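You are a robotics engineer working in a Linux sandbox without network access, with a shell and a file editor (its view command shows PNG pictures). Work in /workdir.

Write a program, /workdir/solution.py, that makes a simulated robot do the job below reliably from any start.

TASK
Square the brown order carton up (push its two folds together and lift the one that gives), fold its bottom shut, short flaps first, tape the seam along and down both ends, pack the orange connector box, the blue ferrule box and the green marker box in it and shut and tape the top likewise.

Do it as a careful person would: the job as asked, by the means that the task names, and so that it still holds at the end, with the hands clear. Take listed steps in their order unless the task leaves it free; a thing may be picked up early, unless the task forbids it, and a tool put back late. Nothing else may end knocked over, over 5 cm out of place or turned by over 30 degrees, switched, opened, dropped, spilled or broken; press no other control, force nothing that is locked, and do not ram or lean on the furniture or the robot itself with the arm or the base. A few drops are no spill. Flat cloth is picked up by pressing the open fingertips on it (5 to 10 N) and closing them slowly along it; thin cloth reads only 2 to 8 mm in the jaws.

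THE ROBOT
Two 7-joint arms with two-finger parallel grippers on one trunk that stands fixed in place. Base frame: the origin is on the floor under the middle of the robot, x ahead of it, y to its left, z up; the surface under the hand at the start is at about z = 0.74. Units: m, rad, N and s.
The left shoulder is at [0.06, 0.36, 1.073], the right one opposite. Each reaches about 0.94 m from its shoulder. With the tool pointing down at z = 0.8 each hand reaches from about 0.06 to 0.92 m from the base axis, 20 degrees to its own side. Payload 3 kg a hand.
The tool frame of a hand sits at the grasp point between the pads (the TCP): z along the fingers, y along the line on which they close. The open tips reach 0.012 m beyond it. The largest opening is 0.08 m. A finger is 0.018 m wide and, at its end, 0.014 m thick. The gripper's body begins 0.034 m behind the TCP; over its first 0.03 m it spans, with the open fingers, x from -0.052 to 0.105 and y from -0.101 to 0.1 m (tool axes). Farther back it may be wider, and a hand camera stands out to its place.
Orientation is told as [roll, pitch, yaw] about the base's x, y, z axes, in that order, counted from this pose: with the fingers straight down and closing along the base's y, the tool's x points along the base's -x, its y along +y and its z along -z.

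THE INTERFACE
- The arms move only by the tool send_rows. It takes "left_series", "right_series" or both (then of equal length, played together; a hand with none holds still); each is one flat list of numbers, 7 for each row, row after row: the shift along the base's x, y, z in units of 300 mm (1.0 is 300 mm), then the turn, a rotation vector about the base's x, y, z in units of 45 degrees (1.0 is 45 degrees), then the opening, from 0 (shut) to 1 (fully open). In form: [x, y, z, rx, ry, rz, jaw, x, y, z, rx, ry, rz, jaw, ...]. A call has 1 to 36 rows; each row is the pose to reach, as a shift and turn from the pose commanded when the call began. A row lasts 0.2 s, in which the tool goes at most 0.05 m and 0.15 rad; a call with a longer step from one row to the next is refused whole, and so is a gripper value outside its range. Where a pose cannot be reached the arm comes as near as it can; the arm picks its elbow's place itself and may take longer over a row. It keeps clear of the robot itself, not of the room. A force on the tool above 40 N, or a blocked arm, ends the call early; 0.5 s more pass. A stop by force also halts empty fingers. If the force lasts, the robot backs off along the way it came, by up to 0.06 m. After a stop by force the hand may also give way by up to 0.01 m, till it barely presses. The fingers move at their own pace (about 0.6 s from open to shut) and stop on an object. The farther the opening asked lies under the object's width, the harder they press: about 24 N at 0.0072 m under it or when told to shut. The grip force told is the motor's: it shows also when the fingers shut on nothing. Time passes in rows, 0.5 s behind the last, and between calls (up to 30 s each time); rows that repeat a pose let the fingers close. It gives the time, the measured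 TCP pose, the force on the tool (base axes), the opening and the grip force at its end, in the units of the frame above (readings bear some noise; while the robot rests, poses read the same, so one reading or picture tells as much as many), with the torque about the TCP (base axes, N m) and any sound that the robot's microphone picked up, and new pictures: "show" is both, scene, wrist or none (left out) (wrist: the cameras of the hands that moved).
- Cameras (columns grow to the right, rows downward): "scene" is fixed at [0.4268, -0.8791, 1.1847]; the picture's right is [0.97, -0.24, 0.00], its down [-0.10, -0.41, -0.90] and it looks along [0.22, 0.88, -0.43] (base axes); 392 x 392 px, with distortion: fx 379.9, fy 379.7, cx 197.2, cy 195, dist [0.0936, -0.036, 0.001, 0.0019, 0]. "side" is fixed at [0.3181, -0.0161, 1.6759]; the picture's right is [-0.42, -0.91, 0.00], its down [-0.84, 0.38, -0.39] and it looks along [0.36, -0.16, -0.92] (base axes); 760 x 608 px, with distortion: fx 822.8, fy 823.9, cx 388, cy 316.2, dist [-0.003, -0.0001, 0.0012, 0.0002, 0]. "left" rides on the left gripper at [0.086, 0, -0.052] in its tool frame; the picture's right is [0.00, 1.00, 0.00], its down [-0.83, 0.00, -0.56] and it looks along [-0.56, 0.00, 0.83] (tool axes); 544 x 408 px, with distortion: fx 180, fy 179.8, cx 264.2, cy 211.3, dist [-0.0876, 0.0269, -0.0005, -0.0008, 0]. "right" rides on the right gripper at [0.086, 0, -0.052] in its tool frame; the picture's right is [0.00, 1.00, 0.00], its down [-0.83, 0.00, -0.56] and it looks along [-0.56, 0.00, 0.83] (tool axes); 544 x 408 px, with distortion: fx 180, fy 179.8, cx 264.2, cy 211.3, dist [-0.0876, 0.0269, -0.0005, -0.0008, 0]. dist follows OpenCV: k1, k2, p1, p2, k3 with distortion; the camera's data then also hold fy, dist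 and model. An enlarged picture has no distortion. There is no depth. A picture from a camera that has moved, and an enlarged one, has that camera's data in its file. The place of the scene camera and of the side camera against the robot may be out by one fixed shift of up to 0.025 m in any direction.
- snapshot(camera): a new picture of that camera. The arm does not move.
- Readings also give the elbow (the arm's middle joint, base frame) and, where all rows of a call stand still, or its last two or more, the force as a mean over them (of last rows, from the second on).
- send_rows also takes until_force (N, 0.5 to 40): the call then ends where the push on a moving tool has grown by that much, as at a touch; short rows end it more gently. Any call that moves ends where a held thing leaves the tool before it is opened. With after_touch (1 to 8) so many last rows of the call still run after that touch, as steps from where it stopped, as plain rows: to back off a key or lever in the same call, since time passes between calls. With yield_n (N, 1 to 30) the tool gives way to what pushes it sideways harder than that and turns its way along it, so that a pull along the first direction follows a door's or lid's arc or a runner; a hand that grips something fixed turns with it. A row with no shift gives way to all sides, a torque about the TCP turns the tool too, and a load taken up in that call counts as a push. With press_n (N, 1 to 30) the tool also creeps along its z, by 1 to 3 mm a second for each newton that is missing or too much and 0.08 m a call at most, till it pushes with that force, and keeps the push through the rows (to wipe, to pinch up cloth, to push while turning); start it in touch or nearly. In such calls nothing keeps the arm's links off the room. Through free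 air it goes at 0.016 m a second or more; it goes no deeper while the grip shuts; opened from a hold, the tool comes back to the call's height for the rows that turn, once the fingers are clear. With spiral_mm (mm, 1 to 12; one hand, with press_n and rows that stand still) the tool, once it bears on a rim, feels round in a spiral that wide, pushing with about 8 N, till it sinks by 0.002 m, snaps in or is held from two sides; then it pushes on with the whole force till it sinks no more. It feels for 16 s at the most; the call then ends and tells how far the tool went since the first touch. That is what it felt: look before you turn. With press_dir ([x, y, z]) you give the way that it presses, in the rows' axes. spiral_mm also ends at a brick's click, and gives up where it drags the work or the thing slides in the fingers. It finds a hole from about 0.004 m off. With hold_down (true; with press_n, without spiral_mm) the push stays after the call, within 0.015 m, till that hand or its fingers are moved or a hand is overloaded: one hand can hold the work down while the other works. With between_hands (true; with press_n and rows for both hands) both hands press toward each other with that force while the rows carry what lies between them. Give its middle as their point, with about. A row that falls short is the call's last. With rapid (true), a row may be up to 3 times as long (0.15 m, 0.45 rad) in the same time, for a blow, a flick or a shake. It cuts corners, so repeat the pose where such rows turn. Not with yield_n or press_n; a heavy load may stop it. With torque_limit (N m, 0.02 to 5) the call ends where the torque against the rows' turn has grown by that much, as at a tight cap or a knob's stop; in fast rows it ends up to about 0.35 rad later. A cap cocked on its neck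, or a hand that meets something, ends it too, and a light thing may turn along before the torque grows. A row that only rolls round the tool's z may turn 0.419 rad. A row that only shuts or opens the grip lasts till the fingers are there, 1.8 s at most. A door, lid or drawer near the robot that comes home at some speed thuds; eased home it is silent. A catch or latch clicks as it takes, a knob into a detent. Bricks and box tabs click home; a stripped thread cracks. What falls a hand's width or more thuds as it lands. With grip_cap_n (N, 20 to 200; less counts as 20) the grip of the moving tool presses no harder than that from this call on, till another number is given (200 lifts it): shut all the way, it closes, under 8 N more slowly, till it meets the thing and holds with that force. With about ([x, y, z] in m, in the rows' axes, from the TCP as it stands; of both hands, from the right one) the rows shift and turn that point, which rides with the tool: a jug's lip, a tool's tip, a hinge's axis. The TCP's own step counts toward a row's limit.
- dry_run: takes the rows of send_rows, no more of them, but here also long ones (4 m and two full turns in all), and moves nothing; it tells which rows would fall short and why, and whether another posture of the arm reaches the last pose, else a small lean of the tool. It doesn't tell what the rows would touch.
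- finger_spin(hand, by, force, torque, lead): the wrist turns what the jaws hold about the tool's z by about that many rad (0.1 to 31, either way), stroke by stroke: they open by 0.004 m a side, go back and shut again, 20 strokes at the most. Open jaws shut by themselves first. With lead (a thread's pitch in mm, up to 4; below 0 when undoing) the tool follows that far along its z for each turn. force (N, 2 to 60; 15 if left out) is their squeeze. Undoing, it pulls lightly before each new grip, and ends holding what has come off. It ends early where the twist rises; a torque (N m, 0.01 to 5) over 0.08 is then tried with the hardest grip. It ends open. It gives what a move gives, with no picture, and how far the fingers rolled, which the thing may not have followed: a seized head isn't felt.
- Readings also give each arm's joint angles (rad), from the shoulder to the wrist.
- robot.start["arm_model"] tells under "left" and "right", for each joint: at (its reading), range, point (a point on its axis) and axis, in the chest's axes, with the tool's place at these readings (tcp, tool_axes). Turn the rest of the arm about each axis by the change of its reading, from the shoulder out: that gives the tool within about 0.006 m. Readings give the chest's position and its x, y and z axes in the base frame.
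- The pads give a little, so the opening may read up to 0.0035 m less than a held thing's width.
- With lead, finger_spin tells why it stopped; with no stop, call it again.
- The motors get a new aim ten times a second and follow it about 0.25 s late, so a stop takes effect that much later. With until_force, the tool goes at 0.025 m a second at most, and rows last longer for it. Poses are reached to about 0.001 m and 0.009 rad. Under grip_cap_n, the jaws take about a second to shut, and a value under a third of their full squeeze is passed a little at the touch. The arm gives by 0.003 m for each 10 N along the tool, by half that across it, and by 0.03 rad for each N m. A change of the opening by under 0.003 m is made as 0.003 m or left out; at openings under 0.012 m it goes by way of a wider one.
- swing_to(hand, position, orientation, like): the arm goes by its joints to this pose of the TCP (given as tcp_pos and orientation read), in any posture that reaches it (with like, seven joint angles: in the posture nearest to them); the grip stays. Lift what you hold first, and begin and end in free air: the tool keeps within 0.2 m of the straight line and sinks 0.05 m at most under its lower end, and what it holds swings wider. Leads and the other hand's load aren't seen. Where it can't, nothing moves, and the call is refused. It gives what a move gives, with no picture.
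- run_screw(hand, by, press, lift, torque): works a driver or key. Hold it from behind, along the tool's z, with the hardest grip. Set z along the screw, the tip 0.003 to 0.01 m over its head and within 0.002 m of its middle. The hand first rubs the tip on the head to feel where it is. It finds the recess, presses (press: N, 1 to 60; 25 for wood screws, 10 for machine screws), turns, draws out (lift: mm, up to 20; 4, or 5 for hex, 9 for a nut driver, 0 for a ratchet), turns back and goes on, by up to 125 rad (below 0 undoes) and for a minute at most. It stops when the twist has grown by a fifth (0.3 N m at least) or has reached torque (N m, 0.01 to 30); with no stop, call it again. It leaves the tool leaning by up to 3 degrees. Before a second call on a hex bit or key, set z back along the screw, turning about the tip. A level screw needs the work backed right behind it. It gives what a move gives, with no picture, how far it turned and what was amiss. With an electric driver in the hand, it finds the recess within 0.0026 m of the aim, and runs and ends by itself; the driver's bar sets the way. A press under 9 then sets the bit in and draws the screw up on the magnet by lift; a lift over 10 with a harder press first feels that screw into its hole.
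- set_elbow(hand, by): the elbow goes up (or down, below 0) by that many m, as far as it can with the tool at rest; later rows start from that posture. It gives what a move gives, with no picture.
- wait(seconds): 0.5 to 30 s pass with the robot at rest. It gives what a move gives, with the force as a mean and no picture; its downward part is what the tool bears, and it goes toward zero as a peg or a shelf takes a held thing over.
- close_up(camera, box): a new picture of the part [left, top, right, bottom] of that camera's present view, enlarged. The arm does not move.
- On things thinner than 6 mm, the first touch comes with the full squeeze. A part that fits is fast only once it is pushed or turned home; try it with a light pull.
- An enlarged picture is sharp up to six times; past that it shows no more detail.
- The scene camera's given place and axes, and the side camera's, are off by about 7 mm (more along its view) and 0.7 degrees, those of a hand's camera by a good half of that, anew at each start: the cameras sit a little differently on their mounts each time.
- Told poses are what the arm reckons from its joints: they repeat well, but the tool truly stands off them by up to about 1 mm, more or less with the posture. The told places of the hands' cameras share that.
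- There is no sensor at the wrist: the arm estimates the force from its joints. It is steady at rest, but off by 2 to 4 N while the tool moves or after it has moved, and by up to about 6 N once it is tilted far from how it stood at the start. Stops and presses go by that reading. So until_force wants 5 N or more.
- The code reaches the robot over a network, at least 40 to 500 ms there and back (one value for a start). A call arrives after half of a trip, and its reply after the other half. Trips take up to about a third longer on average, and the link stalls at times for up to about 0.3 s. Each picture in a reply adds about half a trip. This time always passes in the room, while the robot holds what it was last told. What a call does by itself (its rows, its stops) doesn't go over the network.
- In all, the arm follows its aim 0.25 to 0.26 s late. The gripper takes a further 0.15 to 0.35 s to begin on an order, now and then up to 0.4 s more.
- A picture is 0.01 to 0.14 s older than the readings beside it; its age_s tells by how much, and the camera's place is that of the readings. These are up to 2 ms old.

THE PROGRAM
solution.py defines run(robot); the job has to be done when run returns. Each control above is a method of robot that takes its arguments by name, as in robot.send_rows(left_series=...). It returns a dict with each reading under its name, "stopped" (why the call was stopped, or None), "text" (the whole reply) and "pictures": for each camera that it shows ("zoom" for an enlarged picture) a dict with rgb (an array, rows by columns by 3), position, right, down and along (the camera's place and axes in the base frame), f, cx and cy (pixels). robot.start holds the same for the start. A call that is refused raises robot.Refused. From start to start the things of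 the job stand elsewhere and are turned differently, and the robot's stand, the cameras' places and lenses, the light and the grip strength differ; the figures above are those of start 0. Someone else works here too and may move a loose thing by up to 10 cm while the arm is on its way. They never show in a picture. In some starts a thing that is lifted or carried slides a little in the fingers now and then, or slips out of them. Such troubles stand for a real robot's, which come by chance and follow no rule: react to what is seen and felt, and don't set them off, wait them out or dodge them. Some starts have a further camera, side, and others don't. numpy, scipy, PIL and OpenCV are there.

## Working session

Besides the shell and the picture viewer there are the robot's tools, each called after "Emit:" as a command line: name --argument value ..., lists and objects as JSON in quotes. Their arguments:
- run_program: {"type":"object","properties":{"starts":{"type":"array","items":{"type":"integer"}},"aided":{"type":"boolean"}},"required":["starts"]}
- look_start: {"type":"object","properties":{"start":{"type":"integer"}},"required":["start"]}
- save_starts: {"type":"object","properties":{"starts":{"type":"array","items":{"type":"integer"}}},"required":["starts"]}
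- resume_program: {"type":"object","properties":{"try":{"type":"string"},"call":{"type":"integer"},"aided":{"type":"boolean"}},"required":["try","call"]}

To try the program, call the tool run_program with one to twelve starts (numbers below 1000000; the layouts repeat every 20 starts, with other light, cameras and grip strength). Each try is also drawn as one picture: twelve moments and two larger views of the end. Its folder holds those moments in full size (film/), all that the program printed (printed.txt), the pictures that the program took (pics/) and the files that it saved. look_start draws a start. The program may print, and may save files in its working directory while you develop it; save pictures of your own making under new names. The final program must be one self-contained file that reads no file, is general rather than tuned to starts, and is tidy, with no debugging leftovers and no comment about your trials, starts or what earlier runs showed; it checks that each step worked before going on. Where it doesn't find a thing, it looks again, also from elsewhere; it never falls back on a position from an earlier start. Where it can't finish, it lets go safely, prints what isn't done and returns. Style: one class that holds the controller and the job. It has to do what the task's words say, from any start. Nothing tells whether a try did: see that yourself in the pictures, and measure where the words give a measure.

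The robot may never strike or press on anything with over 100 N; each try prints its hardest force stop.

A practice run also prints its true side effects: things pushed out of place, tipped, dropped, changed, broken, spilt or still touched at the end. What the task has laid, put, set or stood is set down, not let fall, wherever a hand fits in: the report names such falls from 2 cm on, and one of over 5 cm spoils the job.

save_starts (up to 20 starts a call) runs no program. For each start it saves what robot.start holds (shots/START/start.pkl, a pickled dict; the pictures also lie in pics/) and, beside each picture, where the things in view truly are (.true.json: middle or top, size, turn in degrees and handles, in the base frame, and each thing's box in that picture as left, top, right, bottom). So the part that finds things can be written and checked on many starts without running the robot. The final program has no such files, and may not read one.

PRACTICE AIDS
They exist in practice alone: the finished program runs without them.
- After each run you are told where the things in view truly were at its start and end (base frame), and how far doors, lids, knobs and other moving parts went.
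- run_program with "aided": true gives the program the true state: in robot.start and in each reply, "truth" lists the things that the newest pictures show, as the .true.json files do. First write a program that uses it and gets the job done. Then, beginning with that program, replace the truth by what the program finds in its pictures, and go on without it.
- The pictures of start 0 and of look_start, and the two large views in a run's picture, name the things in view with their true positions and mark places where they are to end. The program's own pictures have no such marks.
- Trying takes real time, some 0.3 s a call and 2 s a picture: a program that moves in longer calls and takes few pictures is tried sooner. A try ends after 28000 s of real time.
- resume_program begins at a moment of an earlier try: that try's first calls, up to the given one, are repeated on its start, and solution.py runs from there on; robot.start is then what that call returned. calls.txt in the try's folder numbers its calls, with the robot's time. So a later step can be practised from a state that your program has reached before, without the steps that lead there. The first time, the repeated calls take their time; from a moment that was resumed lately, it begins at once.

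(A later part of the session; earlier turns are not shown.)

Emit:
run_program --starts '[160,161,162,163,164,165,166,167,168,169,170,171]' --aided false

```text
start 160: the program ran to its end; ended at 771 s after 282 calls; force stops 0; side effects: none; picture: runs/084_start160/film.png
truly, at the start (base frame, m): brown order carton middle [0.609, -0.174, 0.742], turned -64.0 degrees; orange connector box middle [0.516, 0.024, 0.76], turned -54.0 degrees; brown order carton inside top [0.569, -0.194, 0.823], turned -64.0 degrees; blue ferrule box middle [0.559, 0.158, 0.758], turned -9.0 degrees; green marker box middle [0.681, 0.165, 0.756], turned 85.0 degrees; brown order carton back bottom flap middle [0.598, -0.358, 0.751], turned to 0.0 degrees (shut 90.0, open 0.0); brown order carton right bottom flap middle [0.615, -0.384, 0.745], turned to -0.0 degrees (shut 90.0, open 0.0); brown order carton back wall middle [0.68, -0.318, 0.751], turned to 178.0 degrees (shut 90.0, open 0.0); brown order carton front bottom flap middle [0.527, -0.215, 0.742], turned to 0.0 degrees (shut 90.0, open 0.0); brown order carton left bottom flap middle [0.517, -0.186, 0.748], turned to 0.0 degrees (shut 90.0, open 0.0); brown order carton left wall middle [0.595, -0.147, 0.748], turned to 2.0 degrees (shut 90.0, open 0.0); brown order carton back top flap middle [0.762, -0.277, 0.751], turned to 0.0 degrees (shut 90.0, open 0.0); blue tape gun middle [0.522, -0.615, 0.769], turned 23.0 degrees; brown order carton front top flap middle [0.691, -0.134, 0.742], turned to 0.0 degrees (shut 90.0, open 0.0); brown order carton left top flap middle [0.674, -0.109, 0.748], turned to 0.0 degrees (shut 90.0, open 0.0); carton leaflet middle [0.91, -0.111, 0.873], turned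 -72.0 degrees
truly, at the end (base frame, m): brown order carton middle [0.482, 0.2, 0.792], turned 13.0 degrees; orange connector box middle [0.503, 0.117, 0.763], turned 104.0 degrees; brown order carton inside top [0.501, 0.12, 0.748], turned 13.0 degrees; blue ferrule box middle [0.572, 0.136, 0.765], turned 104.0 degrees; green marker box middle [0.429, 0.099, 0.763], turned -76.0 degrees; brown order carton left top flap middle [0.434, 0.106, 0.839], turned to 89.8 degrees (shut 90.0, open 0.0); brown order carton front top flap middle [0.491, 0.16, 0.843], turned to 90.1 degrees (shut 90.0, open 0.0); brown order carton back top flap middle [0.516, 0.082, 0.843], turned to 90.1 degrees (shut 90.0, open 0.0); brown order carton left wall middle [0.395, 0.095, 0.792], turned to 87.7 degrees (shut 90.0, open 0.0); brown order carton back wall middle [0.526, 0.042, 0.792], turned to 92.3 degrees (shut 90.0, open 0.0); brown order carton left bottom flap middle [0.434, 0.106, 0.745], turned to 89.7 degrees (shut 90.0, open 0.0); brown order carton front bottom flap middle [0.491, 0.16, 0.742], turned to 90.0 degrees (shut 90.0, open 0.0); brown order carton back bottom flap middle [0.516, 0.082, 0.742], turned to 90.0 degrees (shut 90.0, open 0.0)
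truly, parts that move: brown order carton back bottom flap turns from 90 (shut) to 0 (open) degrees: 0 at the start, -0.8 to 90.3 on the way, 90 at the end; brown order carton right bottom flap turns from 90 (shut) to 0 (open) degrees: -0 at the start, -0 to 163.8 on the way, 89.7 at the end; brown order carton back wall turns from 90 (shut) to 0 (open) degrees: 178 at the start, 90.4 to 178 on the way, 92.3 at the end; brown order carton front bottom flap turns from 90 (shut) to 0 (open) degrees: 0 at the start, -0.7 to 90.3 on the way, 90 at the end; brown order carton left bottom flap turns from 90 (shut) to 0 (open) degrees: 0 at the start, 0 to 167.9 on the way, 89.7 at the end; brown order carton left wall turns from 90 (shut) to 0 (open) degrees: 2 at the start, 2 to 89.6 on the way, 87.7 at the end; brown order carton back top flap turns from 90 (shut) to 0 (open) degrees: 0 at the start, -44.2 to 90.3 on the way, 90.1 at the end; brown order carton front top flap turns from 90 (shut) to 0 (open) degrees: 0 at the start, -44.3 to 90.3 on the way, 90.1 at the end
The carton is packed and taped.

start 161: the program ran to its end; ended at 732 s after 328 calls; force stops 0; side effects: none; picture: runs/084_start161/film.png
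truly, at the start (base frame, m): brown order carton middle [0.449, -0.208, 0.742], turned -78.0 degrees; orange connector box middle [0.398, -0.019, 0.76], turned -126.0 degrees; brown order carton inside top [0.406, -0.218, 0.823], turned -78.0 degrees; blue ferrule box middle [0.451, 0.182, 0.758], turned -149.0 degrees; green marker box middle [0.678, 0.03, 0.756], turned 113.0 degrees; brown order carton back wall middle [0.484, -0.364, 0.751], turned to 178.0 degrees (shut 90.0, open 0.0); brown order carton right wall middle [0.49, -0.394, 0.745], turned to 2.0 degrees (shut 90.0, open 0.0); brown order carton back bottom flap middle [0.395, -0.384, 0.751], turned to 0.0 degrees (shut 90.0, open 0.0); brown order carton right bottom flap middle [0.405, -0.412, 0.745], turned to -0.0 degrees (shut 90.0, open 0.0); brown order carton back top flap middle [0.573, -0.344, 0.751], turned to 0.0 degrees (shut 90.0, open 0.0); brown order carton right top flap middle [0.576, -0.375, 0.745], turned to -0.0 degrees (shut 90.0, open 0.0); brown order carton front bottom flap middle [0.36, -0.228, 0.742], turned to 0.0 degrees (shut 90.0, open 0.0); brown order carton left wall middle [0.443, -0.179, 0.748], turned to 2.0 degrees (shut 90.0, open 0.0); brown order carton front top flap middle [0.539, -0.188, 0.742], turned to 0.0 degrees (shut 90.0, open 0.0); brown order carton left bottom flap middle [0.358, -0.198, 0.748], turned to 0.0 degrees (shut 90.0, open 0.0); blue tape gun middle [0.521, -0.609, 0.769], turned 32.0 degrees
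truly, at the end (base frame, m): brown order carton middle [0.48, 0.199, 0.792], turned 14.0 degrees; orange connector box middle [0.502, 0.114, 0.763], turned 104.0 degrees; brown order carton inside top [0.5, 0.12, 0.748], turned 14.0 degrees; blue ferrule box middle [0.569, 0.132, 0.765], turned 102.0 degrees; green marker box middle [0.429, 0.095, 0.763], turned -75.0 degrees; brown order carton front top flap middle [0.49, 0.16, 0.843], turned to 90.1 degrees (shut 90.0, open 0.0); brown order carton left top flap middle [0.433, 0.105, 0.839], turned to 89.8 degrees (shut 90.0, open 0.0); brown order carton right top flap middle [0.572, 0.136, 0.839], turned to 89.8 degrees (shut 90.0, open 0.0); brown order carton back top flap middle [0.516, 0.082, 0.843], turned to 90.1 degrees (shut 90.0, open 0.0); brown order carton left wall middle [0.394, 0.093, 0.792], turned to 87.6 degrees (shut 90.0, open 0.0); brown order carton front bottom flap middle [0.49, 0.16, 0.742], turned to 90.0 degrees (shut 90.0, open 0.0); brown order carton back wall middle [0.526, 0.042, 0.792], turned to 92.4 degrees (shut 90.0, open 0.0); brown order carton left bottom flap middle [0.433, 0.105, 0.745], turned to 89.7 degrees (shut 90.0, open 0.0); brown order carton back bottom flap middle [0.516, 0.082, 0.742], turned to 90.0 degrees (shut 90.0, open 0.0)
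truly, parts that move: brown order carton back wall turns from 90 (shut) to 0 (open) degrees: 178 at the start, 90.3 to 178 on the way, 92.4 at the end; brown order carton right wall turns from 90 (shut) to 0 (open) degrees: 2 at the start, 2 to 89.7 on the way, 87.6 at the end; brown order carton back bottom flap turns from 90 (shut) to 0 (open) degrees: 0 at the start, -0.2 to 90.3 on the way, 90 at the end; brown order carton right bottom flap turns from 90 (shut) to 0 (open) degrees: -0 at the start, -0 to 167.4 on the way, 89.7 at the end; brown order carton back top flap turns from 90 (shut) to 0 (open) degrees: 0 at the start, -44 to 90.3 on the way, 90.1 at the end; brown order carton right top flap turns from 90 (shut) to 0 (open) degrees: -0 at the start, -42.7 to 103.7 on the way, 89.8 at the end; brown order carton front bottom flap turns from 90 (shut) to 0 (open) degrees: 0 at the start, -0.2 to 90.3 on the way, 90 at the end; brown order carton left wall turns from 90 (shut) to 0 (open) degrees: 2 at the start, 2 to 89.7 on the way, 87.6 at the end
Stopped: lost sight of what the right hand was to take. Not done: tape the top.

start 162: the program ran to its end; ended at 1003 s after 386 calls; force stops 0; side effects: none; picture: runs/084_start162/film.png
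truly, at the start (base frame, m): brown order carton middle [0.401, -0.098, 0.742], turned -76.0 degrees; orange connector box middle [0.33, 0.131, 0.76], turned 107.0 degrees; brown order carton inside top [0.358, -0.108, 0.823], turned -76.0 degrees; blue ferrule box middle [0.473, 0.15, 0.758], turned -56.0 degrees; green marker box middle [0.671, 0.145, 0.756], turned -22.0 degrees; brown order carton back top flap middle [0.528, -0.231, 0.751], turned to 0.0 degrees (shut 90.0, open 0.0); brown order carton back wall middle [0.439, -0.253, 0.751], turned to 178.0 degrees (shut 90.0, open 0.0); brown order carton right top flap middle [0.531, -0.262, 0.745], turned to -0.0 degrees (shut 90.0, open 0.0); brown order carton right wall middle [0.447, -0.283, 0.745], turned to 2.0 degrees (shut 90.0, open 0.0); brown order carton back bottom flap middle [0.351, -0.275, 0.751], turned to 0.0 degrees (shut 90.0, open 0.0); brown order carton right bottom flap middle [0.362, -0.303, 0.745], turned to -0.0 degrees (shut 90.0, open 0.0); brown order carton front top flap middle [0.49, -0.076, 0.742], turned to 0.0 degrees (shut 90.0, open 0.0); brown order carton left top flap middle [0.479, -0.048, 0.748], turned to 0.0 degrees (shut 90.0, open 0.0); brown order carton left wall middle [0.394, -0.069, 0.748], turned to 2.0 degrees (shut 90.0, open 0.0); brown order carton front bottom flap middle [0.313, -0.12, 0.742], turned to 0.0 degrees (shut 90.0, open 0.0); carton leaflet middle [0.756, -0.129, 0.873], turned -90.0 degrees
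truly, at the end (base frame, m): brown order carton middle [0.482, 0.199, 0.792], turned 14.0 degrees; orange connector box middle [0.504, 0.114, 0.763], turned -76.0 degrees; brown order carton inside top [0.501, 0.12, 0.748], turned 14.0 degrees; blue ferrule box middle [0.572, 0.133, 0.765], turned 105.0 degrees; brown order carton left top flap middle [0.433, 0.103, 0.839], turned to 89.8 degrees (shut 90.0, open 0.0); brown order carton front top flap middle [0.492, 0.159, 0.843], turned to 90.1 degrees (shut 90.0, open 0.0); brown order carton back top flap middle [0.512, 0.08, 0.843], turned to 90.1 degrees (shut 90.0, open 0.0); brown order carton left wall middle [0.393, 0.093, 0.792], turned to 89.4 degrees (shut 90.0, open 0.0); brown order carton back wall middle [0.522, 0.04, 0.792], turned to 90.6 degrees (shut 90.0, open 0.0); brown order carton left bottom flap middle [0.433, 0.103, 0.745], turned to 89.7 degrees (shut 90.0, open 0.0); brown order carton front bottom flap middle [0.492, 0.159, 0.742], turned to 90.0 degrees (shut 90.0, open 0.0); brown order carton back bottom flap middle [0.512, 0.08, 0.742], turned to 90.0 degrees (shut 90.0, open 0.0)
truly, parts that move: brown order carton back top flap turns from 90 (shut) to 0 (open) degrees: 0 at the start, -44.3 to 90.3 on the way, 90.1 at the end; brown order carton back wall turns from 90 (shut) to 0 (open) degrees: 178 at the start, 88.6 to 178 on the way, 90.6 at the end; brown order carton right top flap turns from 90 (shut) to 0 (open) degrees: -0 at the start, -42.7 to 104.4 on the way, 89.8 at the end; brown order carton right wall turns from 90 (shut) to 0 (open) degrees: 2 at the start, 2 to 91.4 on the way, 89.4 at the end; brown order carton back bottom flap turns from 90 (shut) to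 0 (open) degrees: 0 at the start, 0 to 90.5 on the way, 90 at the end; brown order carton right bottom flap turns from 90 (shut) to 0 (open) degrees: -0 at the start, -0 to 164.8 on the way, 89.7 at the end; brown order carton front top flap turns from 90 (shut) to 0 (open) degrees: 0 at the start, -44 to 90.3 on the way, 90.1 at the end; brown order carton left top flap turns from 90 (shut) to 0 (open) degrees: 0 at the start, -44 to 101.9 on the way, 89.8 at the end
The carton is packed and taped.

start 163: the program ran to its end; ended at 697 s after 290 calls; force stops 0; side effects: none; picture: runs/084_start163/film.png
truly, at the start (base frame, m): brown order carton middle [0.379, -0.024, 0.742], turned -72.0 degrees; orange connector box middle [0.366, 0.286, 0.76], turned -137.0 degrees; brown order carton inside top [0.336, -0.038, 0.823], turned -72.0 degrees; blue ferrule box middle [0.354, 0.166, 0.758], turned -137.0 degrees; green marker box middle [0.596, 0.235, 0.756], turned 120.0 degrees; brown order carton back top flap middle [0.514, -0.149, 0.751], turned to 0.0 degrees (shut 90.0, open 0.0); brown order carton right top flap middle [0.519, -0.179, 0.745], turned to -0.0 degrees (shut 90.0, open 0.0); carton leaflet middle [0.786, -0.177, 0.873], turned -101.0 degrees; brown order carton back wall middle [0.427, -0.177, 0.751], turned to 178.0 degrees (shut 90.0, open 0.0); brown order carton right wall middle [0.436, -0.205, 0.745], turned to 2.0 degrees (shut 90.0, open 0.0); brown order carton front top flap middle [0.466, 0.003, 0.742], turned to 0.0 degrees (shut 90.0, open 0.0); brown order carton back bottom flap middle [0.34, -0.204, 0.751], turned to 0.0 degrees (shut 90.0, open 0.0); brown order carton right bottom flap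 middle [0.353, -0.232, 0.745], turned to -0.0 degrees (shut 90.0, open 0.0); brown order carton left top flap middle [0.453, 0.031, 0.748], turned to 0.0 degrees (shut 90.0, open 0.0); blue tape gun middle [0.45, -0.421, 0.769], turned 5.0 degrees; brown order carton left wall middle [0.37, 0.005, 0.748], turned to 2.0 degrees (shut 90.0, open 0.0)
truly, at the end (base frame, m): brown order carton middle [0.483, 0.2, 0.792], turned 13.0 degrees; orange connector box middle [0.505, 0.115, 0.763], turned -77.0 degrees; brown order carton inside top [0.502, 0.121, 0.748], turned 13.0 degrees; blue ferrule box middle [0.571, 0.134, 0.765], turned 103.0 degrees; green marker box middle [0.429, 0.1, 0.763], turned -77.0 degrees; brown order carton left top flap middle [0.436, 0.106, 0.839], turned to 89.8 degrees (shut 90.0, open 0.0); brown order carton front top flap middle [0.493, 0.161, 0.843], turned to 90.1 degrees (shut 90.0, open 0.0); brown order carton back top flap middle [0.518, 0.082, 0.843], turned to 90.1 degrees (shut 90.0, open 0.0); brown order carton left wall middle [0.396, 0.096, 0.792], turned to 87.6 degrees (shut 90.0, open 0.0); brown order carton back wall middle [0.527, 0.042, 0.792], turned to 92.4 degrees (shut 90.0, open 0.0); brown order carton right top flap middle [0.575, 0.136, 0.839], turned to 89.8 degrees (shut 90.0, open 0.0); brown order carton left bottom flap middle [0.436, 0.106, 0.745], turned to 89.7 degrees (shut 90.0, open 0.0); brown order carton front bottom flap middle [0.493, 0.161, 0.742], turned to 90.0 degrees (shut 90.0, open 0.0); brown order carton back bottom flap middle [0.518, 0.082, 0.742], turned to 90.0 degrees (shut 90.0, open 0.0); brown order carton right wall middle [0.614, 0.147, 0.792], turned to 87.6 degrees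 (shut 90.0, open 0.0); brown order carton right bottom flap middle [0.575, 0.136, 0.745], turned to 89.7 degrees (shut 90.0, open 0.0)
truly, parts that move: brown order carton back top flap turns from 90 (shut) to 0 (open) degrees: 0 at the start, -44 to 90.3 on the way, 90.1 at the end; brown order carton right top flap turns from 90 (shut) to 0 (open) degrees: -0 at the start, -43 to 102.6 on the way, 89.8 at the end; brown order carton back wall turns from 90 (shut) to 0 (open) degrees: 178 at the start, 90.3 to 178 on the way, 92.4 at the end; brown order carton right wall turns from 90 (shut) to 0 (open) degrees: 2 at the start, 2 to 89.7 on the way, 87.6 at the end; brown order carton front top flap turns from 90 (shut) to 0 (open) degrees: 0 at the start, -44.2 to 90.3 on the way, 90.1 at the end; brown order carton back bottom flap turns from 90 (shut) to 0 (open) degrees: 0 at the start, -0.4 to 90.3 on the way, 90 at the end; brown order carton right bottom flap turns from 90 (shut) to 0 (open) degrees: -0 at the start, -0 to 167.6 on the way, 89.7 at the end; brown order carton left top flap turns from 90 (shut) to 0 (open) degrees: 0 at the start, -43.9 to 102.7 on the way, 89.8 at the end
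The carton is packed and taped.

start 164: the program ran to its end; ended at 731 s after 288 calls; force stops 0; side effects: none; picture: runs/084_start164/film.png
truly, at the start (base frame, m): brown order carton middle [0.61, -0.179, 0.742], turned -79.0 degrees; orange connector box middle [0.465, 0.026, 0.76], turned 154.0 degrees; brown order carton inside top [0.567, -0.188, 0.823], turned -79.0 degrees; blue ferrule box middle [0.75, 0.095, 0.758], turned 93.0 degrees; green marker box middle [0.61, 0.066, 0.756], turned -43.0 degrees; brown order carton back bottom flap middle [0.552, -0.354, 0.751], turned to 0.0 degrees (shut 90.0, open 0.0); brown order carton right bottom flap middle [0.561, -0.383, 0.745], turned to -0.0 degrees (shut 90.0, open 0.0); brown order carton back wall middle [0.641, -0.336, 0.751], turned to 178.0 degrees (shut 90.0, open 0.0); brown order carton right wall middle [0.647, -0.366, 0.745], turned to 2.0 degrees (shut 90.0, open 0.0); brown order carton front bottom flap middle [0.521, -0.197, 0.742], turned to 0.0 degrees (shut 90.0, open 0.0); brown order carton left bottom flap middle [0.519, -0.167, 0.748], turned to 0.0 degrees (shut 90.0, open 0.0); blue tape gun middle [0.593, -0.562, 0.769], turned 22.0 degrees; brown order carton left wall middle [0.605, -0.15, 0.748], turned to 2.0 degrees (shut 90.0, open 0.0); brown order carton back top flap middle [0.731, -0.318, 0.751], turned to 0.0 degrees (shut 90.0, open 0.0); brown order carton front top flap middle [0.7, -0.162, 0.742], turned to 0.0 degrees (shut 90.0, open 0.0); brown order carton left top flap middle [0.69, -0.133, 0.748], turned to 0.0 degrees (shut 90.0, open 0.0)
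truly, at the end (base frame, m): brown order carton middle [0.482, 0.2, 0.792], turned 14.0 degrees; orange connector box middle [0.508, 0.093, 0.765], turned -72.0 degrees; brown order carton inside top [0.502, 0.121, 0.748], turned 14.0 degrees; blue ferrule box middle [0.569, 0.132, 0.765], turned -76.0 degrees; green marker box middle [0.428, 0.093, 0.763], turned 105.0 degrees; brown order carton left top flap middle [0.435, 0.106, 0.839], turned to 89.9 degrees (shut 90.0, open 0.0); brown order carton front top flap middle [0.492, 0.161, 0.843], turned to 90.2 degrees (shut 90.0, open 0.0); brown order carton back top flap middle [0.517, 0.083, 0.843], turned to 90.2 degrees (shut 90.0, open 0.0); brown order carton left wall middle [0.396, 0.094, 0.792], turned to 87.8 degrees (shut 90.0, open 0.0); brown order carton back wall middle [0.527, 0.043, 0.792], turned to 92.2 degrees (shut 90.0, open 0.0); brown order carton left bottom flap middle [0.435, 0.106, 0.745], turned to 89.7 degrees (shut 90.0, open 0.0); brown order carton front bottom flap middle [0.492, 0.161, 0.742], turned to 90.0 degrees (shut 90.0, open 0.0); brown order carton back bottom flap middle [0.517, 0.083, 0.742], turned to 90.0 degrees (shut 90.0, open 0.0)
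truly, parts that move: brown order carton back bottom flap turns from 90 (shut) to 0 (open) degrees: 0 at the start, -0.4 to 90.3 on the way, 90 at the end; brown order carton right bottom flap turns from 90 (shut) to 0 (open) degrees: -0 at the start, -0 to 165.9 on the way, 89.7 at the end; brown order carton back wall turns from 90 (shut) to 0 (open) degrees: 178 at the start, 90.2 to 178 on the way, 92.2 at the end; brown order carton right wall turns from 90 (shut) to 0 (open) degrees: 2 at the start, 2 to 89.8 on the way, 87.8 at the end; brown order carton front bottom flap turns from 90 (shut) to 0 (open) degrees: 0 at the start, -0.6 to 90.3 on the way, 90 at the end; brown order carton left bottom flap turns from 90 (shut) to 0 (open) degrees: 0 at the start, 0 to 167.4 on the way, 89.7 at the end; brown order carton left wall turns from 90 (shut) to 0 (open) degrees: 2 at the start, 2 to 89.8 on the way, 87.8 at the end; brown order carton back top flap turns from 90 (shut) to 0 (open) degrees: 0 at the start, -71 to 90.3 on the way, 90.2 at the end
The carton is packed and taped.

start 165: the program ran to its end; ended at 690 s after 283 calls; force stops 0; side effects: none; picture: runs/084_start165/film.png
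truly, at the start (base frame, m): brown order carton middle [0.556, -0.112, 0.742], turned -116.0 degrees; orange connector box middle [0.453, 0.243, 0.76], turned -92.0 degrees; brown order carton inside top [0.516, -0.093, 0.823], turned -116.0 degrees; blue ferrule box middle [0.388, 0.042, 0.758], turned 10.0 degrees; green marker box middle [0.578, 0.152, 0.756], turned 123.0 degrees; brown order carton back wall middle [0.487, -0.256, 0.751], turned to 178.0 degrees (shut 90.0, open 0.0); brown order carton back top flap middle [0.569, -0.296, 0.751], turned to 0.0 degrees (shut 90.0, open 0.0); brown order carton back bottom flap middle [0.404, -0.217, 0.751], turned to 0.0 degrees (shut 90.0, open 0.0); brown order carton right bottom flap middle [0.395, -0.246, 0.745], turned to -0.0 degrees (shut 90.0, open 0.0); brown order carton front top flap middle [0.638, -0.152, 0.742], turned to 0.0 degrees (shut 90.0, open 0.0); brown order carton left wall middle [0.569, -0.085, 0.748], turned to 2.0 degrees (shut 90.0, open 0.0); brown order carton left top flap middle [0.648, -0.123, 0.748], turned to 0.0 degrees (shut 90.0, open 0.0); brown order carton front bottom flap middle [0.474, -0.073, 0.742], turned to 0.0 degrees (shut 90.0, open 0.0); blue tape gun middle [0.615, -0.449, 0.769], turned 12.0 degrees; brown order carton left bottom flap middle [0.49, -0.047, 0.748], turned to 0.0 degrees (shut 90.0, open 0.0)
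truly, at the end (base frame, m): brown order carton middle [0.485, 0.201, 0.792], turned 14.0 degrees; orange connector box middle [0.507, 0.114, 0.765], turned 104.0 degrees; brown order carton inside top [0.505, 0.122, 0.748], turned 14.0 degrees; blue ferrule box middle [0.574, 0.132, 0.765], turned 105.0 degrees; green marker box middle [0.431, 0.096, 0.763], turned -76.0 degrees; brown order carton left top flap middle [0.438, 0.107, 0.839], turned to 89.8 degrees (shut 90.0, open 0.0); brown order carton front top flap middle [0.495, 0.162, 0.843], turned to 90.1 degrees (shut 90.0, open 0.0); brown order carton back top flap middle [0.521, 0.083, 0.843], turned to 90.1 degrees (shut 90.0, open 0.0); brown order carton left wall middle [0.399, 0.095, 0.792], turned to 87.6 degrees (shut 90.0, open 0.0); brown order carton back wall middle [0.531, 0.044, 0.792], turned to 92.4 degrees (shut 90.0, open 0.0); brown order carton right top flap middle [0.577, 0.138, 0.839], turned to 89.8 degrees (shut 90.0, open 0.0); brown order carton left bottom flap middle [0.438, 0.107, 0.745], turned to 89.7 degrees (shut 90.0, open 0.0); brown order carton front bottom flap middle [0.495, 0.162, 0.742], turned to 90.0 degrees (shut 90.0, open 0.0); brown order carton back bottom flap middle [0.521, 0.083, 0.742], turned to 90.0 degrees (shut 90.0, open 0.0); brown order carton right wall middle [0.616, 0.149, 0.792], turned to 87.6 degrees (shut 90.0, open 0.0)
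truly, parts that move: brown order carton back wall turns from 90 (shut) to 0 (open) degrees: 178 at the start, 89.7 to 178 on the way, 92.4 at the end; brown order carton back top flap turns from 90 (shut) to 0 (open) degrees: 0 at the start, -44.3 to 90.3 on the way, 90.1 at the end; brown order carton back bottom flap turns from 90 (shut) to 0 (open) degrees: 0 at the start, -0.4 to 90.3 on the way, 90 at the end; brown order carton right bottom flap turns from 90 (shut) to 0 (open) degrees: -0 at the start, -0 to 167.2 on the way, 89.7 at the end; brown order carton front top flap turns from 90 (shut) to 0 (open) degrees: 0 at the start, -44.5 to 90.3 on the way, 90.1 at the end; brown order carton left wall turns from 90 (shut) to 0 (open) degrees: 2 at the start, 2 to 90.3 on the way, 87.6 at the end; brown order carton left top flap turns from 90 (shut) to 0 (open) degrees: 0 at the start, -42.8 to 104.2 on the way, 89.8 at the end; brown order carton front bottom flap turns from 90 (shut) to 0 (open) degrees: 0 at the start, -0.4 to 90.3 on the way, 90 at the end
The carton is packed and taped.

start 166: the program ran to its end; ended at 752 s after 300 calls; force stops 0; side effects: none; picture: runs/084_start166/film.png
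truly, at the start (base frame, m): brown order carton middle [0.505, -0.016, 0.742], turned -87.0 degrees; orange connector box middle [0.522, 0.329, 0.76], turned -110.0 degrees; brown order carton inside top [0.461, -0.019, 0.823], turned -87.0 degrees; blue ferrule box middle [0.697, 0.145, 0.758], turned -54.0 degrees; green marker box middle [0.494, 0.196, 0.756], turned -126.0 degrees; brown order carton back wall middle [0.513, -0.176, 0.751], turned to 178.0 degrees (shut 90.0, open 0.0); brown order carton back bottom flap middle [0.422, -0.181, 0.751], turned to 0.0 degrees (shut 90.0, open 0.0); brown order carton back top flap middle [0.604, -0.171, 0.751], turned to 0.0 degrees (shut 90.0, open 0.0); brown order carton front bottom flap middle [0.414, -0.021, 0.742], turned to 0.0 degrees (shut 90.0, open 0.0); brown order carton left wall middle [0.504, 0.014, 0.748], turned to 2.0 degrees (shut 90.0, open 0.0); blue tape gun middle [0.585, -0.375, 0.769], turned 28.0 degrees; brown order carton front top flap middle [0.596, -0.012, 0.742], turned to 0.0 degrees (shut 90.0, open 0.0); brown order carton left bottom flap middle [0.416, 0.009, 0.748], turned to 0.0 degrees (shut 90.0, open 0.0); brown order carton left top flap middle [0.591, 0.018, 0.748], turned to 0.0 degrees (shut 90.0, open 0.0); carton leaflet middle [0.925, -0.109, 0.873], turned -93.0 degrees
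truly, at the end (base frame, m): brown order carton middle [0.481, 0.2, 0.792], turned 14.0 degrees; orange connector box middle [0.503, 0.117, 0.763], turned 104.0 degrees; brown order carton inside top [0.501, 0.12, 0.748], turned 14.0 degrees; blue ferrule box middle [0.571, 0.134, 0.765], turned 105.0 degrees; green marker box middle [0.429, 0.1, 0.763], turned 103.0 degrees; brown order carton left top flap middle [0.434, 0.106, 0.839], turned to 89.8 degrees (shut 90.0, open 0.0); brown order carton front top flap middle [0.491, 0.16, 0.843], turned to 90.1 degrees (shut 90.0, open 0.0); brown order carton back top flap middle [0.517, 0.082, 0.843], turned to 90.1 degrees (shut 90.0, open 0.0); brown order carton left wall middle [0.395, 0.094, 0.792], turned to 87.6 degrees (shut 90.0, open 0.0); brown order carton back wall middle [0.527, 0.042, 0.792], turned to 92.4 degrees (shut 90.0, open 0.0); brown order carton right top flap middle [0.573, 0.137, 0.839], turned to 89.8 degrees (shut 90.0, open 0.0); brown order carton left bottom flap middle [0.434, 0.106, 0.745], turned to 89.7 degrees (shut 90.0, open 0.0); brown order carton front bottom flap middle [0.491, 0.16, 0.742], turned to 90.0 degrees (shut 90.0, open 0.0); brown order carton back bottom flap middle [0.517, 0.082, 0.742], turned to 90.0 degrees (shut 90.0, open 0.0); brown order carton right wall middle [0.612, 0.148, 0.792], turned to 87.6 degrees (shut 90.0, open 0.0)
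truly, parts that move: brown order carton back wall turns from 90 (shut) to 0 (open) degrees: 178 at the start, 89.9 to 178 on the way, 92.4 at the end; brown order carton back bottom flap turns from 90 (shut) to 0 (open) degrees: 0 at the start, -0.2 to 90.3 on the way, 90 at the end; brown order carton back top flap turns from 90 (shut) to 0 (open) degrees: 0 at the start, -44.3 to 90.3 on the way, 90.1 at the end; brown order carton front bottom flap turns from 90 (shut) to 0 (open) degrees: 0 at the start, -0.1 to 90.3 on the way, 90 at the end; brown order carton left wall turns from 90 (shut) to 0 (open) degrees: 2 at the start, 2 to 90.1 on the way, 87.6 at the end; brown order carton front top flap turns from 90 (shut) to 0 (open) degrees: 0 at the start, -44.4 to 90.3 on the way, 90.1 at the end; brown order carton left bottom flap turns from 90 (shut) to 0 (open) degrees: 0 at the start, 0 to 166.1 on the way, 89.7 at the end; brown order carton left top flap turns from 90 (shut) to 0 (open) degrees: 0 at the start, -43.4 to 103.4 on the way, 89.8 at the end
The carton is packed and taped.

start 167: the program ran to its end; ended at 811 s after 299 calls; force stops 0; side effects: none; picture: runs/084_start167/film.png
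truly, at the start (base frame, m): brown order carton middle [0.476, -0.124, 0.742], turned -57.0 degrees; orange connector box middle [0.606, 0.073, 0.76], turned -15.0 degrees; brown order carton inside top [0.439, -0.148, 0.823], turned -57.0 degrees; blue ferrule box middle [0.514, 0.267, 0.758], turned 14.0 degrees; green marker box middle [0.65, 0.223, 0.756], turned 77.0 degrees; brown order carton back bottom flap middle [0.485, -0.308, 0.751], turned to 0.0 degrees (shut 90.0, open 0.0); brown order carton right bottom flap middle [0.505, -0.331, 0.745], turned to -0.0 degrees (shut 90.0, open 0.0); brown order carton back wall middle [0.562, -0.259, 0.751], turned to 178.0 degrees (shut 90.0, open 0.0); brown order carton right wall middle [0.579, -0.284, 0.745], turned to 2.0 degrees (shut 90.0, open 0.0); brown order carton front bottom flap middle [0.399, -0.173, 0.742], turned to 0.0 degrees (shut 90.0, open 0.0); brown order carton left bottom flap middle [0.387, -0.146, 0.748], turned to 0.0 degrees (shut 90.0, open 0.0); brown order carton back top flap middle [0.639, -0.21, 0.751], turned to 0.0 degrees (shut 90.0, open 0.0); brown order carton right top flap middle [0.652, -0.237, 0.745], turned to -0.0 degrees (shut 90.0, open 0.0); brown order carton left wall middle [0.46, -0.099, 0.748], turned to 2.0 degrees (shut 90.0, open 0.0); brown order carton front top flap middle [0.554, -0.075, 0.742], turned to 0.0 degrees (shut 90.0, open 0.0); brown order carton left top flap middle [0.534, -0.052, 0.748], turned to 0.0 degrees (shut 90.0, open 0.0)
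truly, at the end (base frame, m): brown order carton middle [0.482, 0.2, 0.792], turned 13.0 degrees; orange connector box middle [0.502, 0.115, 0.763], turned 104.0 degrees; brown order carton inside top [0.501, 0.12, 0.748], turned 13.0 degrees; blue ferrule box middle [0.572, 0.134, 0.765], turned 104.0 degrees; green marker box middle [0.428, 0.1, 0.763], turned -76.0 degrees; brown order carton left top flap middle [0.434, 0.106, 0.839], turned to 89.8 degrees (shut 90.0, open 0.0); brown order carton front top flap middle [0.491, 0.16, 0.843], turned to 90.1 degrees (shut 90.0, open 0.0); brown order carton back top flap middle [0.516, 0.082, 0.843], turned to 90.1 degrees (shut 90.0, open 0.0); brown order carton left wall middle [0.395, 0.095, 0.792], turned to 87.6 degrees (shut 90.0, open 0.0); brown order carton back wall middle [0.526, 0.042, 0.792], turned to 92.4 degrees (shut 90.0, open 0.0); brown order carton left bottom flap middle [0.434, 0.106, 0.745], turned to 89.7 degrees (shut 90.0, open 0.0); brown order carton front bottom flap middle [0.491, 0.16, 0.742], turned to 90.0 degrees (shut 90.0, open 0.0); brown order carton back bottom flap middle [0.516, 0.082, 0.742], turned to 90.0 degrees (shut 90.0, open 0.0)
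truly, parts that move: brown order carton back bottom flap turns from 90 (shut) to 0 (open) degrees: 0 at the start, -0.5 to 90.3 on the way, 90 at the end; brown order carton right bottom flap turns from 90 (shut) to 0 (open) degrees: -0 at the start, -0 to 163.8 on the way, 89.7 at the end; brown order carton back wall turns from 90 (shut) to 0 (open) degrees: 178 at the start, 90.2 to 178 on the way, 92.4 at the end; brown order carton right wall turns from 90 (shut) to 0 (open) degrees: 2 at the start, 2 to 89.8 on the way, 87.6 at the end; brown order carton front bottom flap turns from 90 (shut) to 0 (open) degrees: 0 at the start, -0.5 to 90.3 on the way, 90 at the end; brown order carton left bottom flap turns from 90 (shut) to 0 (open) degrees: 0 at the start, 0 to 167.1 on the way, 89.7 at the end; brown order carton back top flap turns from 90 (shut) to 0 (open) degrees: 0 at the start, -44.3 to 90.3 on the way, 90.1 at the end; brown order carton right top flap turns from 90 (shut) to 0 (open) degrees: -0 at the start, -42.7 to 102.6 on the way, 89.8 at the end
The carton is packed and taped.

start 168: the program ran to its end; ended at 817 s after 281 calls; force stops 0; side effects: none; picture: runs/084_start168/film.png
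truly, at the start (base frame, m): brown order carton middle [0.527, -0.145, 0.742], turned -107.0 degrees; orange connector box middle [0.487, 0.18, 0.76], turned -32.0 degrees; brown order carton inside top [0.485, -0.131, 0.823], turned -107.0 degrees; blue ferrule box middle [0.554, 0.081, 0.758], turned -3.0 degrees; green marker box middle [0.687, 0.091, 0.756], turned -10.0 degrees; brown order carton back wall middle [0.48, -0.297, 0.751], turned to 178.0 degrees (shut 90.0, open 0.0); brown order carton back bottom flap middle [0.392, -0.27, 0.751], turned to 0.0 degrees (shut 90.0, open 0.0); brown order carton left wall middle [0.536, -0.116, 0.748], turned to 2.0 degrees (shut 90.0, open 0.0); brown order carton back top flap middle [0.567, -0.324, 0.751], turned to 0.0 degrees (shut 90.0, open 0.0); brown order carton front bottom flap middle [0.44, -0.117, 0.742], turned to 0.0 degrees (shut 90.0, open 0.0); brown order carton left bottom flap middle [0.453, -0.09, 0.748], turned to 0.0 degrees (shut 90.0, open 0.0); brown order carton right bottom flap middle [0.387, -0.3, 0.745], turned to -0.0 degrees (shut 90.0, open 0.0); brown order carton front top flap middle [0.614, -0.172, 0.742], turned to 0.0 degrees (shut 90.0, open 0.0); brown order carton left top flap middle [0.62, -0.142, 0.748], turned to 0.0 degrees (shut 90.0, open 0.0); blue tape gun middle [0.611, -0.54, 0.769], turned 22.0 degrees; carton leaflet middle [0.875, -0.157, 0.873], turned -87.0 degrees
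truly, at the end (base frame, m): brown order carton middle [0.483, 0.202, 0.792], turned 13.0 degrees; orange connector box middle [0.504, 0.114, 0.763], turned 103.0 degrees; brown order carton inside top [0.501, 0.122, 0.748], turned 13.0 degrees; blue ferrule box middle [0.571, 0.132, 0.765], turned 103.0 degrees; green marker box middle [0.428, 0.099, 0.763], turned 103.0 degrees; brown order carton left top flap middle [0.434, 0.108, 0.839], turned to 89.8 degrees (shut 90.0, open 0.0); brown order carton front top flap middle [0.492, 0.162, 0.843], turned to 90.1 degrees (shut 90.0, open 0.0); brown order carton back top flap middle [0.516, 0.083, 0.843], turned to 90.1 degrees (shut 90.0, open 0.0); brown order carton left wall middle [0.395, 0.098, 0.792], turned to 87.6 degrees (shut 90.0, open 0.0); brown order carton back wall middle [0.525, 0.044, 0.792], turned to 92.4 degrees (shut 90.0, open 0.0); brown order carton right top flap middle [0.574, 0.137, 0.839], turned to 89.8 degrees (shut 90.0, open 0.0); brown order carton left bottom flap middle [0.434, 0.108, 0.745], turned to 89.7 degrees (shut 90.0, open 0.0); brown order carton front bottom flap middle [0.492, 0.162, 0.742], turned to 90.0 degrees (shut 90.0, open 0.0); brown order carton back bottom flap middle [0.516, 0.083, 0.742], turned to 90.0 degrees (shut 90.0, open 0.0); brown order carton right wall middle [0.613, 0.147, 0.792], turned to 87.6 degrees (shut 90.0, open 0.0)
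truly, parts that move: brown order carton back wall turns from 90 (shut) to 0 (open) degrees: 178 at the start, 90.4 to 178 on the way, 92.4 at the end; brown order carton back bottom flap turns from 90 (shut) to 0 (open) degrees: 0 at the start, -0.3 to 90.3 on the way, 90 at the end; brown order carton left wall turns from 90 (shut) to 0 (open) degrees: 2 at the start, 2 to 89.6 on the way, 87.6 at the end; brown order carton back top flap turns from 90 (shut) to 0 (open) degrees: 0 at the start, -44.3 to 90.3 on the way, 90.1 at the end; brown order carton front bottom flap turns from 90 (shut) to 0 (open) degrees: 0 at the start, -0.3 to 90.3 on the way, 90 at the end; brown order carton left bottom flap turns from 90 (shut) to 0 (open) degrees: 0 at the start, 0 to 167.9 on the way, 89.7 at the end; brown order carton right bottom flap turns from 90 (shut) to 0 (open) degrees: -0 at the start, -0 to 164.1 on the way, 89.7 at the end; brown order carton front top flap turns from 90 (shut) to 0 (open) degrees: 0 at the start, -44.1 to 90.3 on the way, 90.1 at the end
The carton is packed and taped.

start 169: the program ran to its end; ended at 844 s after 330 calls; force stops 0; side effects: none; picture: runs/084_start169/film.png
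truly, at the start (base frame, m): brown order carton middle [0.442, -0.21, 0.742], turned -63.0 degrees; orange connector box middle [0.319, 0.002, 0.76], turned 57.0 degrees; brown order carton inside top [0.402, -0.23, 0.823], turned -63.0 degrees; blue ferrule box middle [0.42, -0.011, 0.758], turned 67.0 degrees; green marker box middle [0.567, 0.02, 0.756], turned 128.0 degrees; brown order carton back bottom flap middle [0.433, -0.394, 0.751], turned to 0.0 degrees (shut 90.0, open 0.0); brown order carton back wall middle [0.514, -0.352, 0.751], turned to 178.0 degrees (shut 90.0, open 0.0); blue tape gun middle [0.439, -0.593, 0.769], turned 17.0 degrees; brown order carton back top flap middle [0.596, -0.311, 0.751], turned to 0.0 degrees (shut 90.0, open 0.0); brown order carton front bottom flap middle [0.36, -0.251, 0.742], turned to 0.0 degrees (shut 90.0, open 0.0); brown order carton left bottom flap middle [0.35, -0.223, 0.748], turned to 0.0 degrees (shut 90.0, open 0.0); brown order carton left wall middle [0.428, -0.183, 0.748], turned to 2.0 degrees (shut 90.0, open 0.0); brown order carton left top flap middle [0.506, -0.143, 0.748], turned to 0.0 degrees (shut 90.0, open 0.0); brown order carton front top flap middle [0.523, -0.168, 0.742], turned to 0.0 degrees (shut 90.0, open 0.0); carton leaflet middle [0.777, -0.247, 0.873], turned -83.0 degrees
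truly, at the end (base frame, m): brown order carton middle [0.481, 0.199, 0.792], turned 13.0 degrees; orange connector box middle [0.502, 0.116, 0.763], turned -78.0 degrees; brown order carton inside top [0.499, 0.119, 0.748], turned 13.0 degrees; blue ferrule box middle [0.571, 0.134, 0.765], turned -77.0 degrees; green marker box middle [0.434, 0.102, 0.763], turned -78.0 degrees; brown order carton left top flap middle [0.432, 0.106, 0.839], turned to 89.8 degrees (shut 90.0, open 0.0); brown order carton front top flap middle [0.49, 0.159, 0.843], turned to 90.1 degrees (shut 90.0, open 0.0); brown order carton back top flap middle [0.514, 0.081, 0.843], turned to 90.0 degrees (shut 90.0, open 0.0); brown order carton left wall middle [0.393, 0.095, 0.792], turned to 87.7 degrees (shut 90.0, open 0.0); brown order carton back wall middle [0.523, 0.041, 0.792], turned to 92.3 degrees (shut 90.0, open 0.0); brown order carton left bottom flap middle [0.432, 0.106, 0.745], turned to 89.7 degrees (shut 90.0, open 0.0); brown order carton front bottom flap middle [0.49, 0.159, 0.742], turned to 90.0 degrees (shut 90.0, open 0.0); brown order carton back bottom flap middle [0.514, 0.081, 0.742], turned to 90.0 degrees (shut 90.0, open 0.0)
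truly, parts that move: brown order carton back bottom flap turns from 90 (shut) to 0 (open) degrees: 0 at the start, -0.5 to 90.3 on the way, 90 at the end; brown order carton back wall turns from 90 (shut) to 0 (open) degrees: 178 at the start, 90.4 to 178 on the way, 92.3 at the end; brown order carton back top flap turns from 90 (shut) to 0 (open) degrees: 0 at the start, -44.3 to 90.3 on the way, 90 at the end; brown order carton front bottom flap turns from 90 (shut) to 0 (open) degrees: 0 at the start, -0.5 to 90.3 on the way, 90 at the end; brown order carton left bottom flap turns from 90 (shut) to 0 (open) degrees: 0 at the start, 0 to 166.4 on the way, 89.7 at the end; brown order carton left wall turns from 90 (shut) to 0 (open) degrees: 2 at the start, 2 to 89.6 on the way, 87.7 at the end; brown order carton left top flap turns from 90 (shut) to 0 (open) degrees: 0 at the start, -43.2 to 103.2 on the way, 89.8 at the end; brown order carton front top flap turns from 90 (shut) to 0 (open) degrees: 0 at the start, -44.4 to 90.3 on the way, 90.1 at the end
The carton is packed and taped.

start 170: the program ran to its end; ended at 796 s after 300 calls; force stops 0; side effects: none; picture: runs/084_start170/film.png
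truly, at the start (base frame, m): brown order carton middle [0.425, -0.161, 0.742], turned 8.0 degrees; orange connector box middle [0.448, 0.199, 0.76], turned 109.0 degrees; brown order carton inside top [0.431, -0.205, 0.823], turned 8.0 degrees; blue ferrule box middle [0.418, 0.071, 0.758], turned -64.0 degrees; green marker box middle [0.62, 0.143, 0.756], turned -21.0 degrees; brown order carton back bottom flap middle [0.596, -0.23, 0.751], turned to 0.0 degrees (shut 90.0, open 0.0); brown order carton front bottom flap middle [0.437, -0.251, 0.742], turned to 0.0 degrees (shut 90.0, open 0.0); brown order carton back top flap middle [0.571, -0.049, 0.751], turned to 0.0 degrees (shut 90.0, open 0.0); brown order carton left bottom flap middle [0.407, -0.252, 0.748], turned to 0.0 degrees (shut 90.0, open 0.0); brown order carton right top flap middle [0.601, -0.048, 0.745], turned to -0.0 degrees (shut 90.0, open 0.0); brown order carton back wall middle [0.583, -0.139, 0.751], turned to 178.0 degrees (shut 90.0, open 0.0); blue tape gun middle [0.417, -0.598, 0.769], turned 2.0 degrees; brown order carton front top flap middle [0.412, -0.07, 0.742], turned to 0.0 degrees (shut 90.0, open 0.0); brown order carton left top flap middle [0.383, -0.078, 0.748], turned to 0.0 degrees (shut 90.0, open 0.0); brown order carton left wall middle [0.395, -0.165, 0.748], turned to 2.0 degrees (shut 90.0, open 0.0); carton leaflet middle [0.857, -0.126, 0.873], turned -85.0 degrees
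truly, at the end (base frame, m): brown order carton middle [0.483, 0.2, 0.792], turned 13.0 degrees; orange connector box middle [0.504, 0.113, 0.763], turned -76.0 degrees; brown order carton inside top [0.502, 0.12, 0.748], turned 13.0 degrees; blue ferrule box middle [0.571, 0.131, 0.765], turned 103.0 degrees; green marker box middle [0.428, 0.096, 0.763], turned 103.0 degrees; brown order carton left top flap middle [0.435, 0.106, 0.839], turned to 89.8 degrees (shut 90.0, open 0.0); brown order carton front top flap middle [0.493, 0.16, 0.843], turned to 90.1 degrees (shut 90.0, open 0.0); brown order carton back top flap middle [0.518, 0.082, 0.843], turned to 90.1 degrees (shut 90.0, open 0.0); brown order carton left wall middle [0.396, 0.095, 0.792], turned to 87.7 degrees (shut 90.0, open 0.0); brown order carton back wall middle [0.527, 0.042, 0.792], turned to 92.3 degrees (shut 90.0, open 0.0); brown order carton left bottom flap middle [0.435, 0.106, 0.745], turned to 89.7 degrees (shut 90.0, open 0.0); brown order carton front bottom flap middle [0.493, 0.16, 0.742], turned to 90.0 degrees (shut 90.0, open 0.0); brown order carton back bottom flap middle [0.518, 0.082, 0.742], turned to 90.0 degrees (shut 90.0, open 0.0); brown order carton right wall middle [0.614, 0.147, 0.792], turned to 87.7 degrees (shut 90.0, open 0.0)
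truly, parts that move: brown order carton back bottom flap turns from 90 (shut) to 0 (open) degrees: 0 at the start, -0.3 to 90.3 on the way, 90 at the end; brown order carton front bottom flap turns from 90 (shut) to 0 (open) degrees: 0 at the start, -0.1 to 90.3 on the way, 90 at the end; brown order carton back top flap turns from 90 (shut) to 0 (open) degrees: 0 at the start, -44.2 to 90.3 on the way, 90.1 at the end; brown order carton left bottom flap turns from 90 (shut) to 0 (open) degrees: 0 at the start, 0 to 171 on the way, 89.7 at the end; brown order carton right top flap turns from 90 (shut) to 0 (open) degrees: -0 at the start, -42.2 to 102.4 on the way, 89.8 at the end; brown order carton back wall turns from 90 (shut) to 0 (open) degrees: 178 at the start, 90.4 to 178 on the way, 92.3 at the end; brown order carton front top flap turns from 90 (shut) to 0 (open) degrees: 0 at the start, -43.6 to 90.3 on the way, 90.1 at the end; brown order carton left top flap turns from 90 (shut) to 0 (open) degrees: 0 at the start, -42.5 to 103.3 on the way, 89.8 at the end
The carton is packed and taped.

start 171: the program ran to its end; ended at 781 s after 302 calls; force stops 0; side effects: none; picture: runs/084_start171/film.png
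truly, at the start (base frame, m): brown order carton middle [0.415, -0.168, 0.742], turned -93.0 degrees; orange connector box middle [0.448, 0.033, 0.76], turned 50.0 degrees; brown order carton inside top [0.371, -0.165, 0.823], turned -93.0 degrees; blue ferrule box middle [0.587, 0.016, 0.758], turned -14.0 degrees; green marker box middle [0.337, 0.065, 0.756], turned -82.0 degrees; brown order carton back top flap middle [0.498, -0.332, 0.751], turned to 0.0 degrees (shut 90.0, open 0.0); brown order carton back wall middle [0.407, -0.327, 0.751], turned to 178.0 degrees (shut 90.0, open 0.0); brown order carton left top flap middle [0.504, -0.142, 0.748], turned to 0.0 degrees (shut 90.0, open 0.0); brown order carton left wall middle [0.417, -0.138, 0.748], turned to 2.0 degrees (shut 90.0, open 0.0); brown order carton back bottom flap middle [0.316, -0.322, 0.751], turned to 0.0 degrees (shut 90.0, open 0.0); brown order carton front top flap middle [0.507, -0.172, 0.742], turned to 0.0 degrees (shut 90.0, open 0.0); brown order carton left bottom flap middle [0.33, -0.133, 0.748], turned to 0.0 degrees (shut 90.0, open 0.0); blue tape gun middle [0.612, -0.598, 0.769], turned 36.0 degrees; brown order carton front bottom flap middle [0.324, -0.163, 0.742], turned to 0.0 degrees (shut 90.0, open 0.0)
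truly, at the end (base frame, m): brown order carton middle [0.484, 0.202, 0.792], turned 15.0 degrees; orange connector box middle [0.509, 0.114, 0.763], turned -75.0 degrees; brown order carton inside top [0.505, 0.123, 0.748], turned 15.0 degrees; blue ferrule box middle [0.575, 0.134, 0.765], turned 105.0 degrees; green marker box middle [0.438, 0.097, 0.763], turned 104.0 degrees; brown order carton left top flap middle [0.439, 0.107, 0.839], turned to 89.8 degrees (shut 90.0, open 0.0); brown order carton front top flap middle [0.495, 0.163, 0.843], turned to 90.1 degrees (shut 90.0, open 0.0); brown order carton back top flap middle [0.522, 0.085, 0.843], turned to 90.1 degrees (shut 90.0, open 0.0); brown order carton left wall middle [0.4, 0.095, 0.792], turned to 87.6 degrees (shut 90.0, open 0.0); brown order carton back wall middle [0.532, 0.046, 0.792], turned to 92.4 degrees (shut 90.0, open 0.0); brown order carton right top flap middle [0.578, 0.141, 0.839], turned to 89.8 degrees (shut 90.0, open 0.0); brown order carton left bottom flap middle [0.439, 0.107, 0.745], turned to 89.7 degrees (shut 90.0, open 0.0); brown order carton front bottom flap middle [0.495, 0.163, 0.742], turned to 90.0 degrees (shut 90.0, open 0.0); brown order carton back bottom flap middle [0.522, 0.085, 0.742], turned to 90.0 degrees (shut 90.0, open 0.0); brown order carton right wall middle [0.617, 0.153, 0.792], turned to 87.6 degrees (shut 90.0, open 0.0)
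truly, parts that move: brown order carton back top flap turns from 90 (shut) to 0 (open) degrees: 0 at the start, -44.2 to 90.3 on the way, 90.1 at the end; brown order carton back wall turns from 90 (shut) to 0 (open) degrees: 178 at the start, 90.4 to 178 on the way, 92.4 at the end; brown order carton left top flap turns from 90 (shut) to 0 (open) degrees: 0 at the start, -42.7 to 102.8 on the way, 89.8 at the end; brown order carton left wall turns from 90 (shut) to 0 (open) degrees: 2 at the start, 2 to 89.6 on the way, 87.6 at the end; brown order carton back bottom flap turns from 90 (shut) to 0 (open) degrees: 0 at the start, 0 to 90.3 on the way, 90 at the end; brown order carton front top flap turns from 90 (shut) to 0 (open) degrees: 0 at the start, -44.5 to 90.3 on the way, 90.1 at the end; brown order carton left bottom flap turns from 90 (shut) to 0 (open) degrees: 0 at the start, 0 to 166.5 on the way, 89.7 at the end; brown order carton front bottom flap turns from 90 (shut) to 0 (open) degrees: 0 at the start, -0.1 to 90.3 on the way, 90 at the end
The carton is packed and taped.
```

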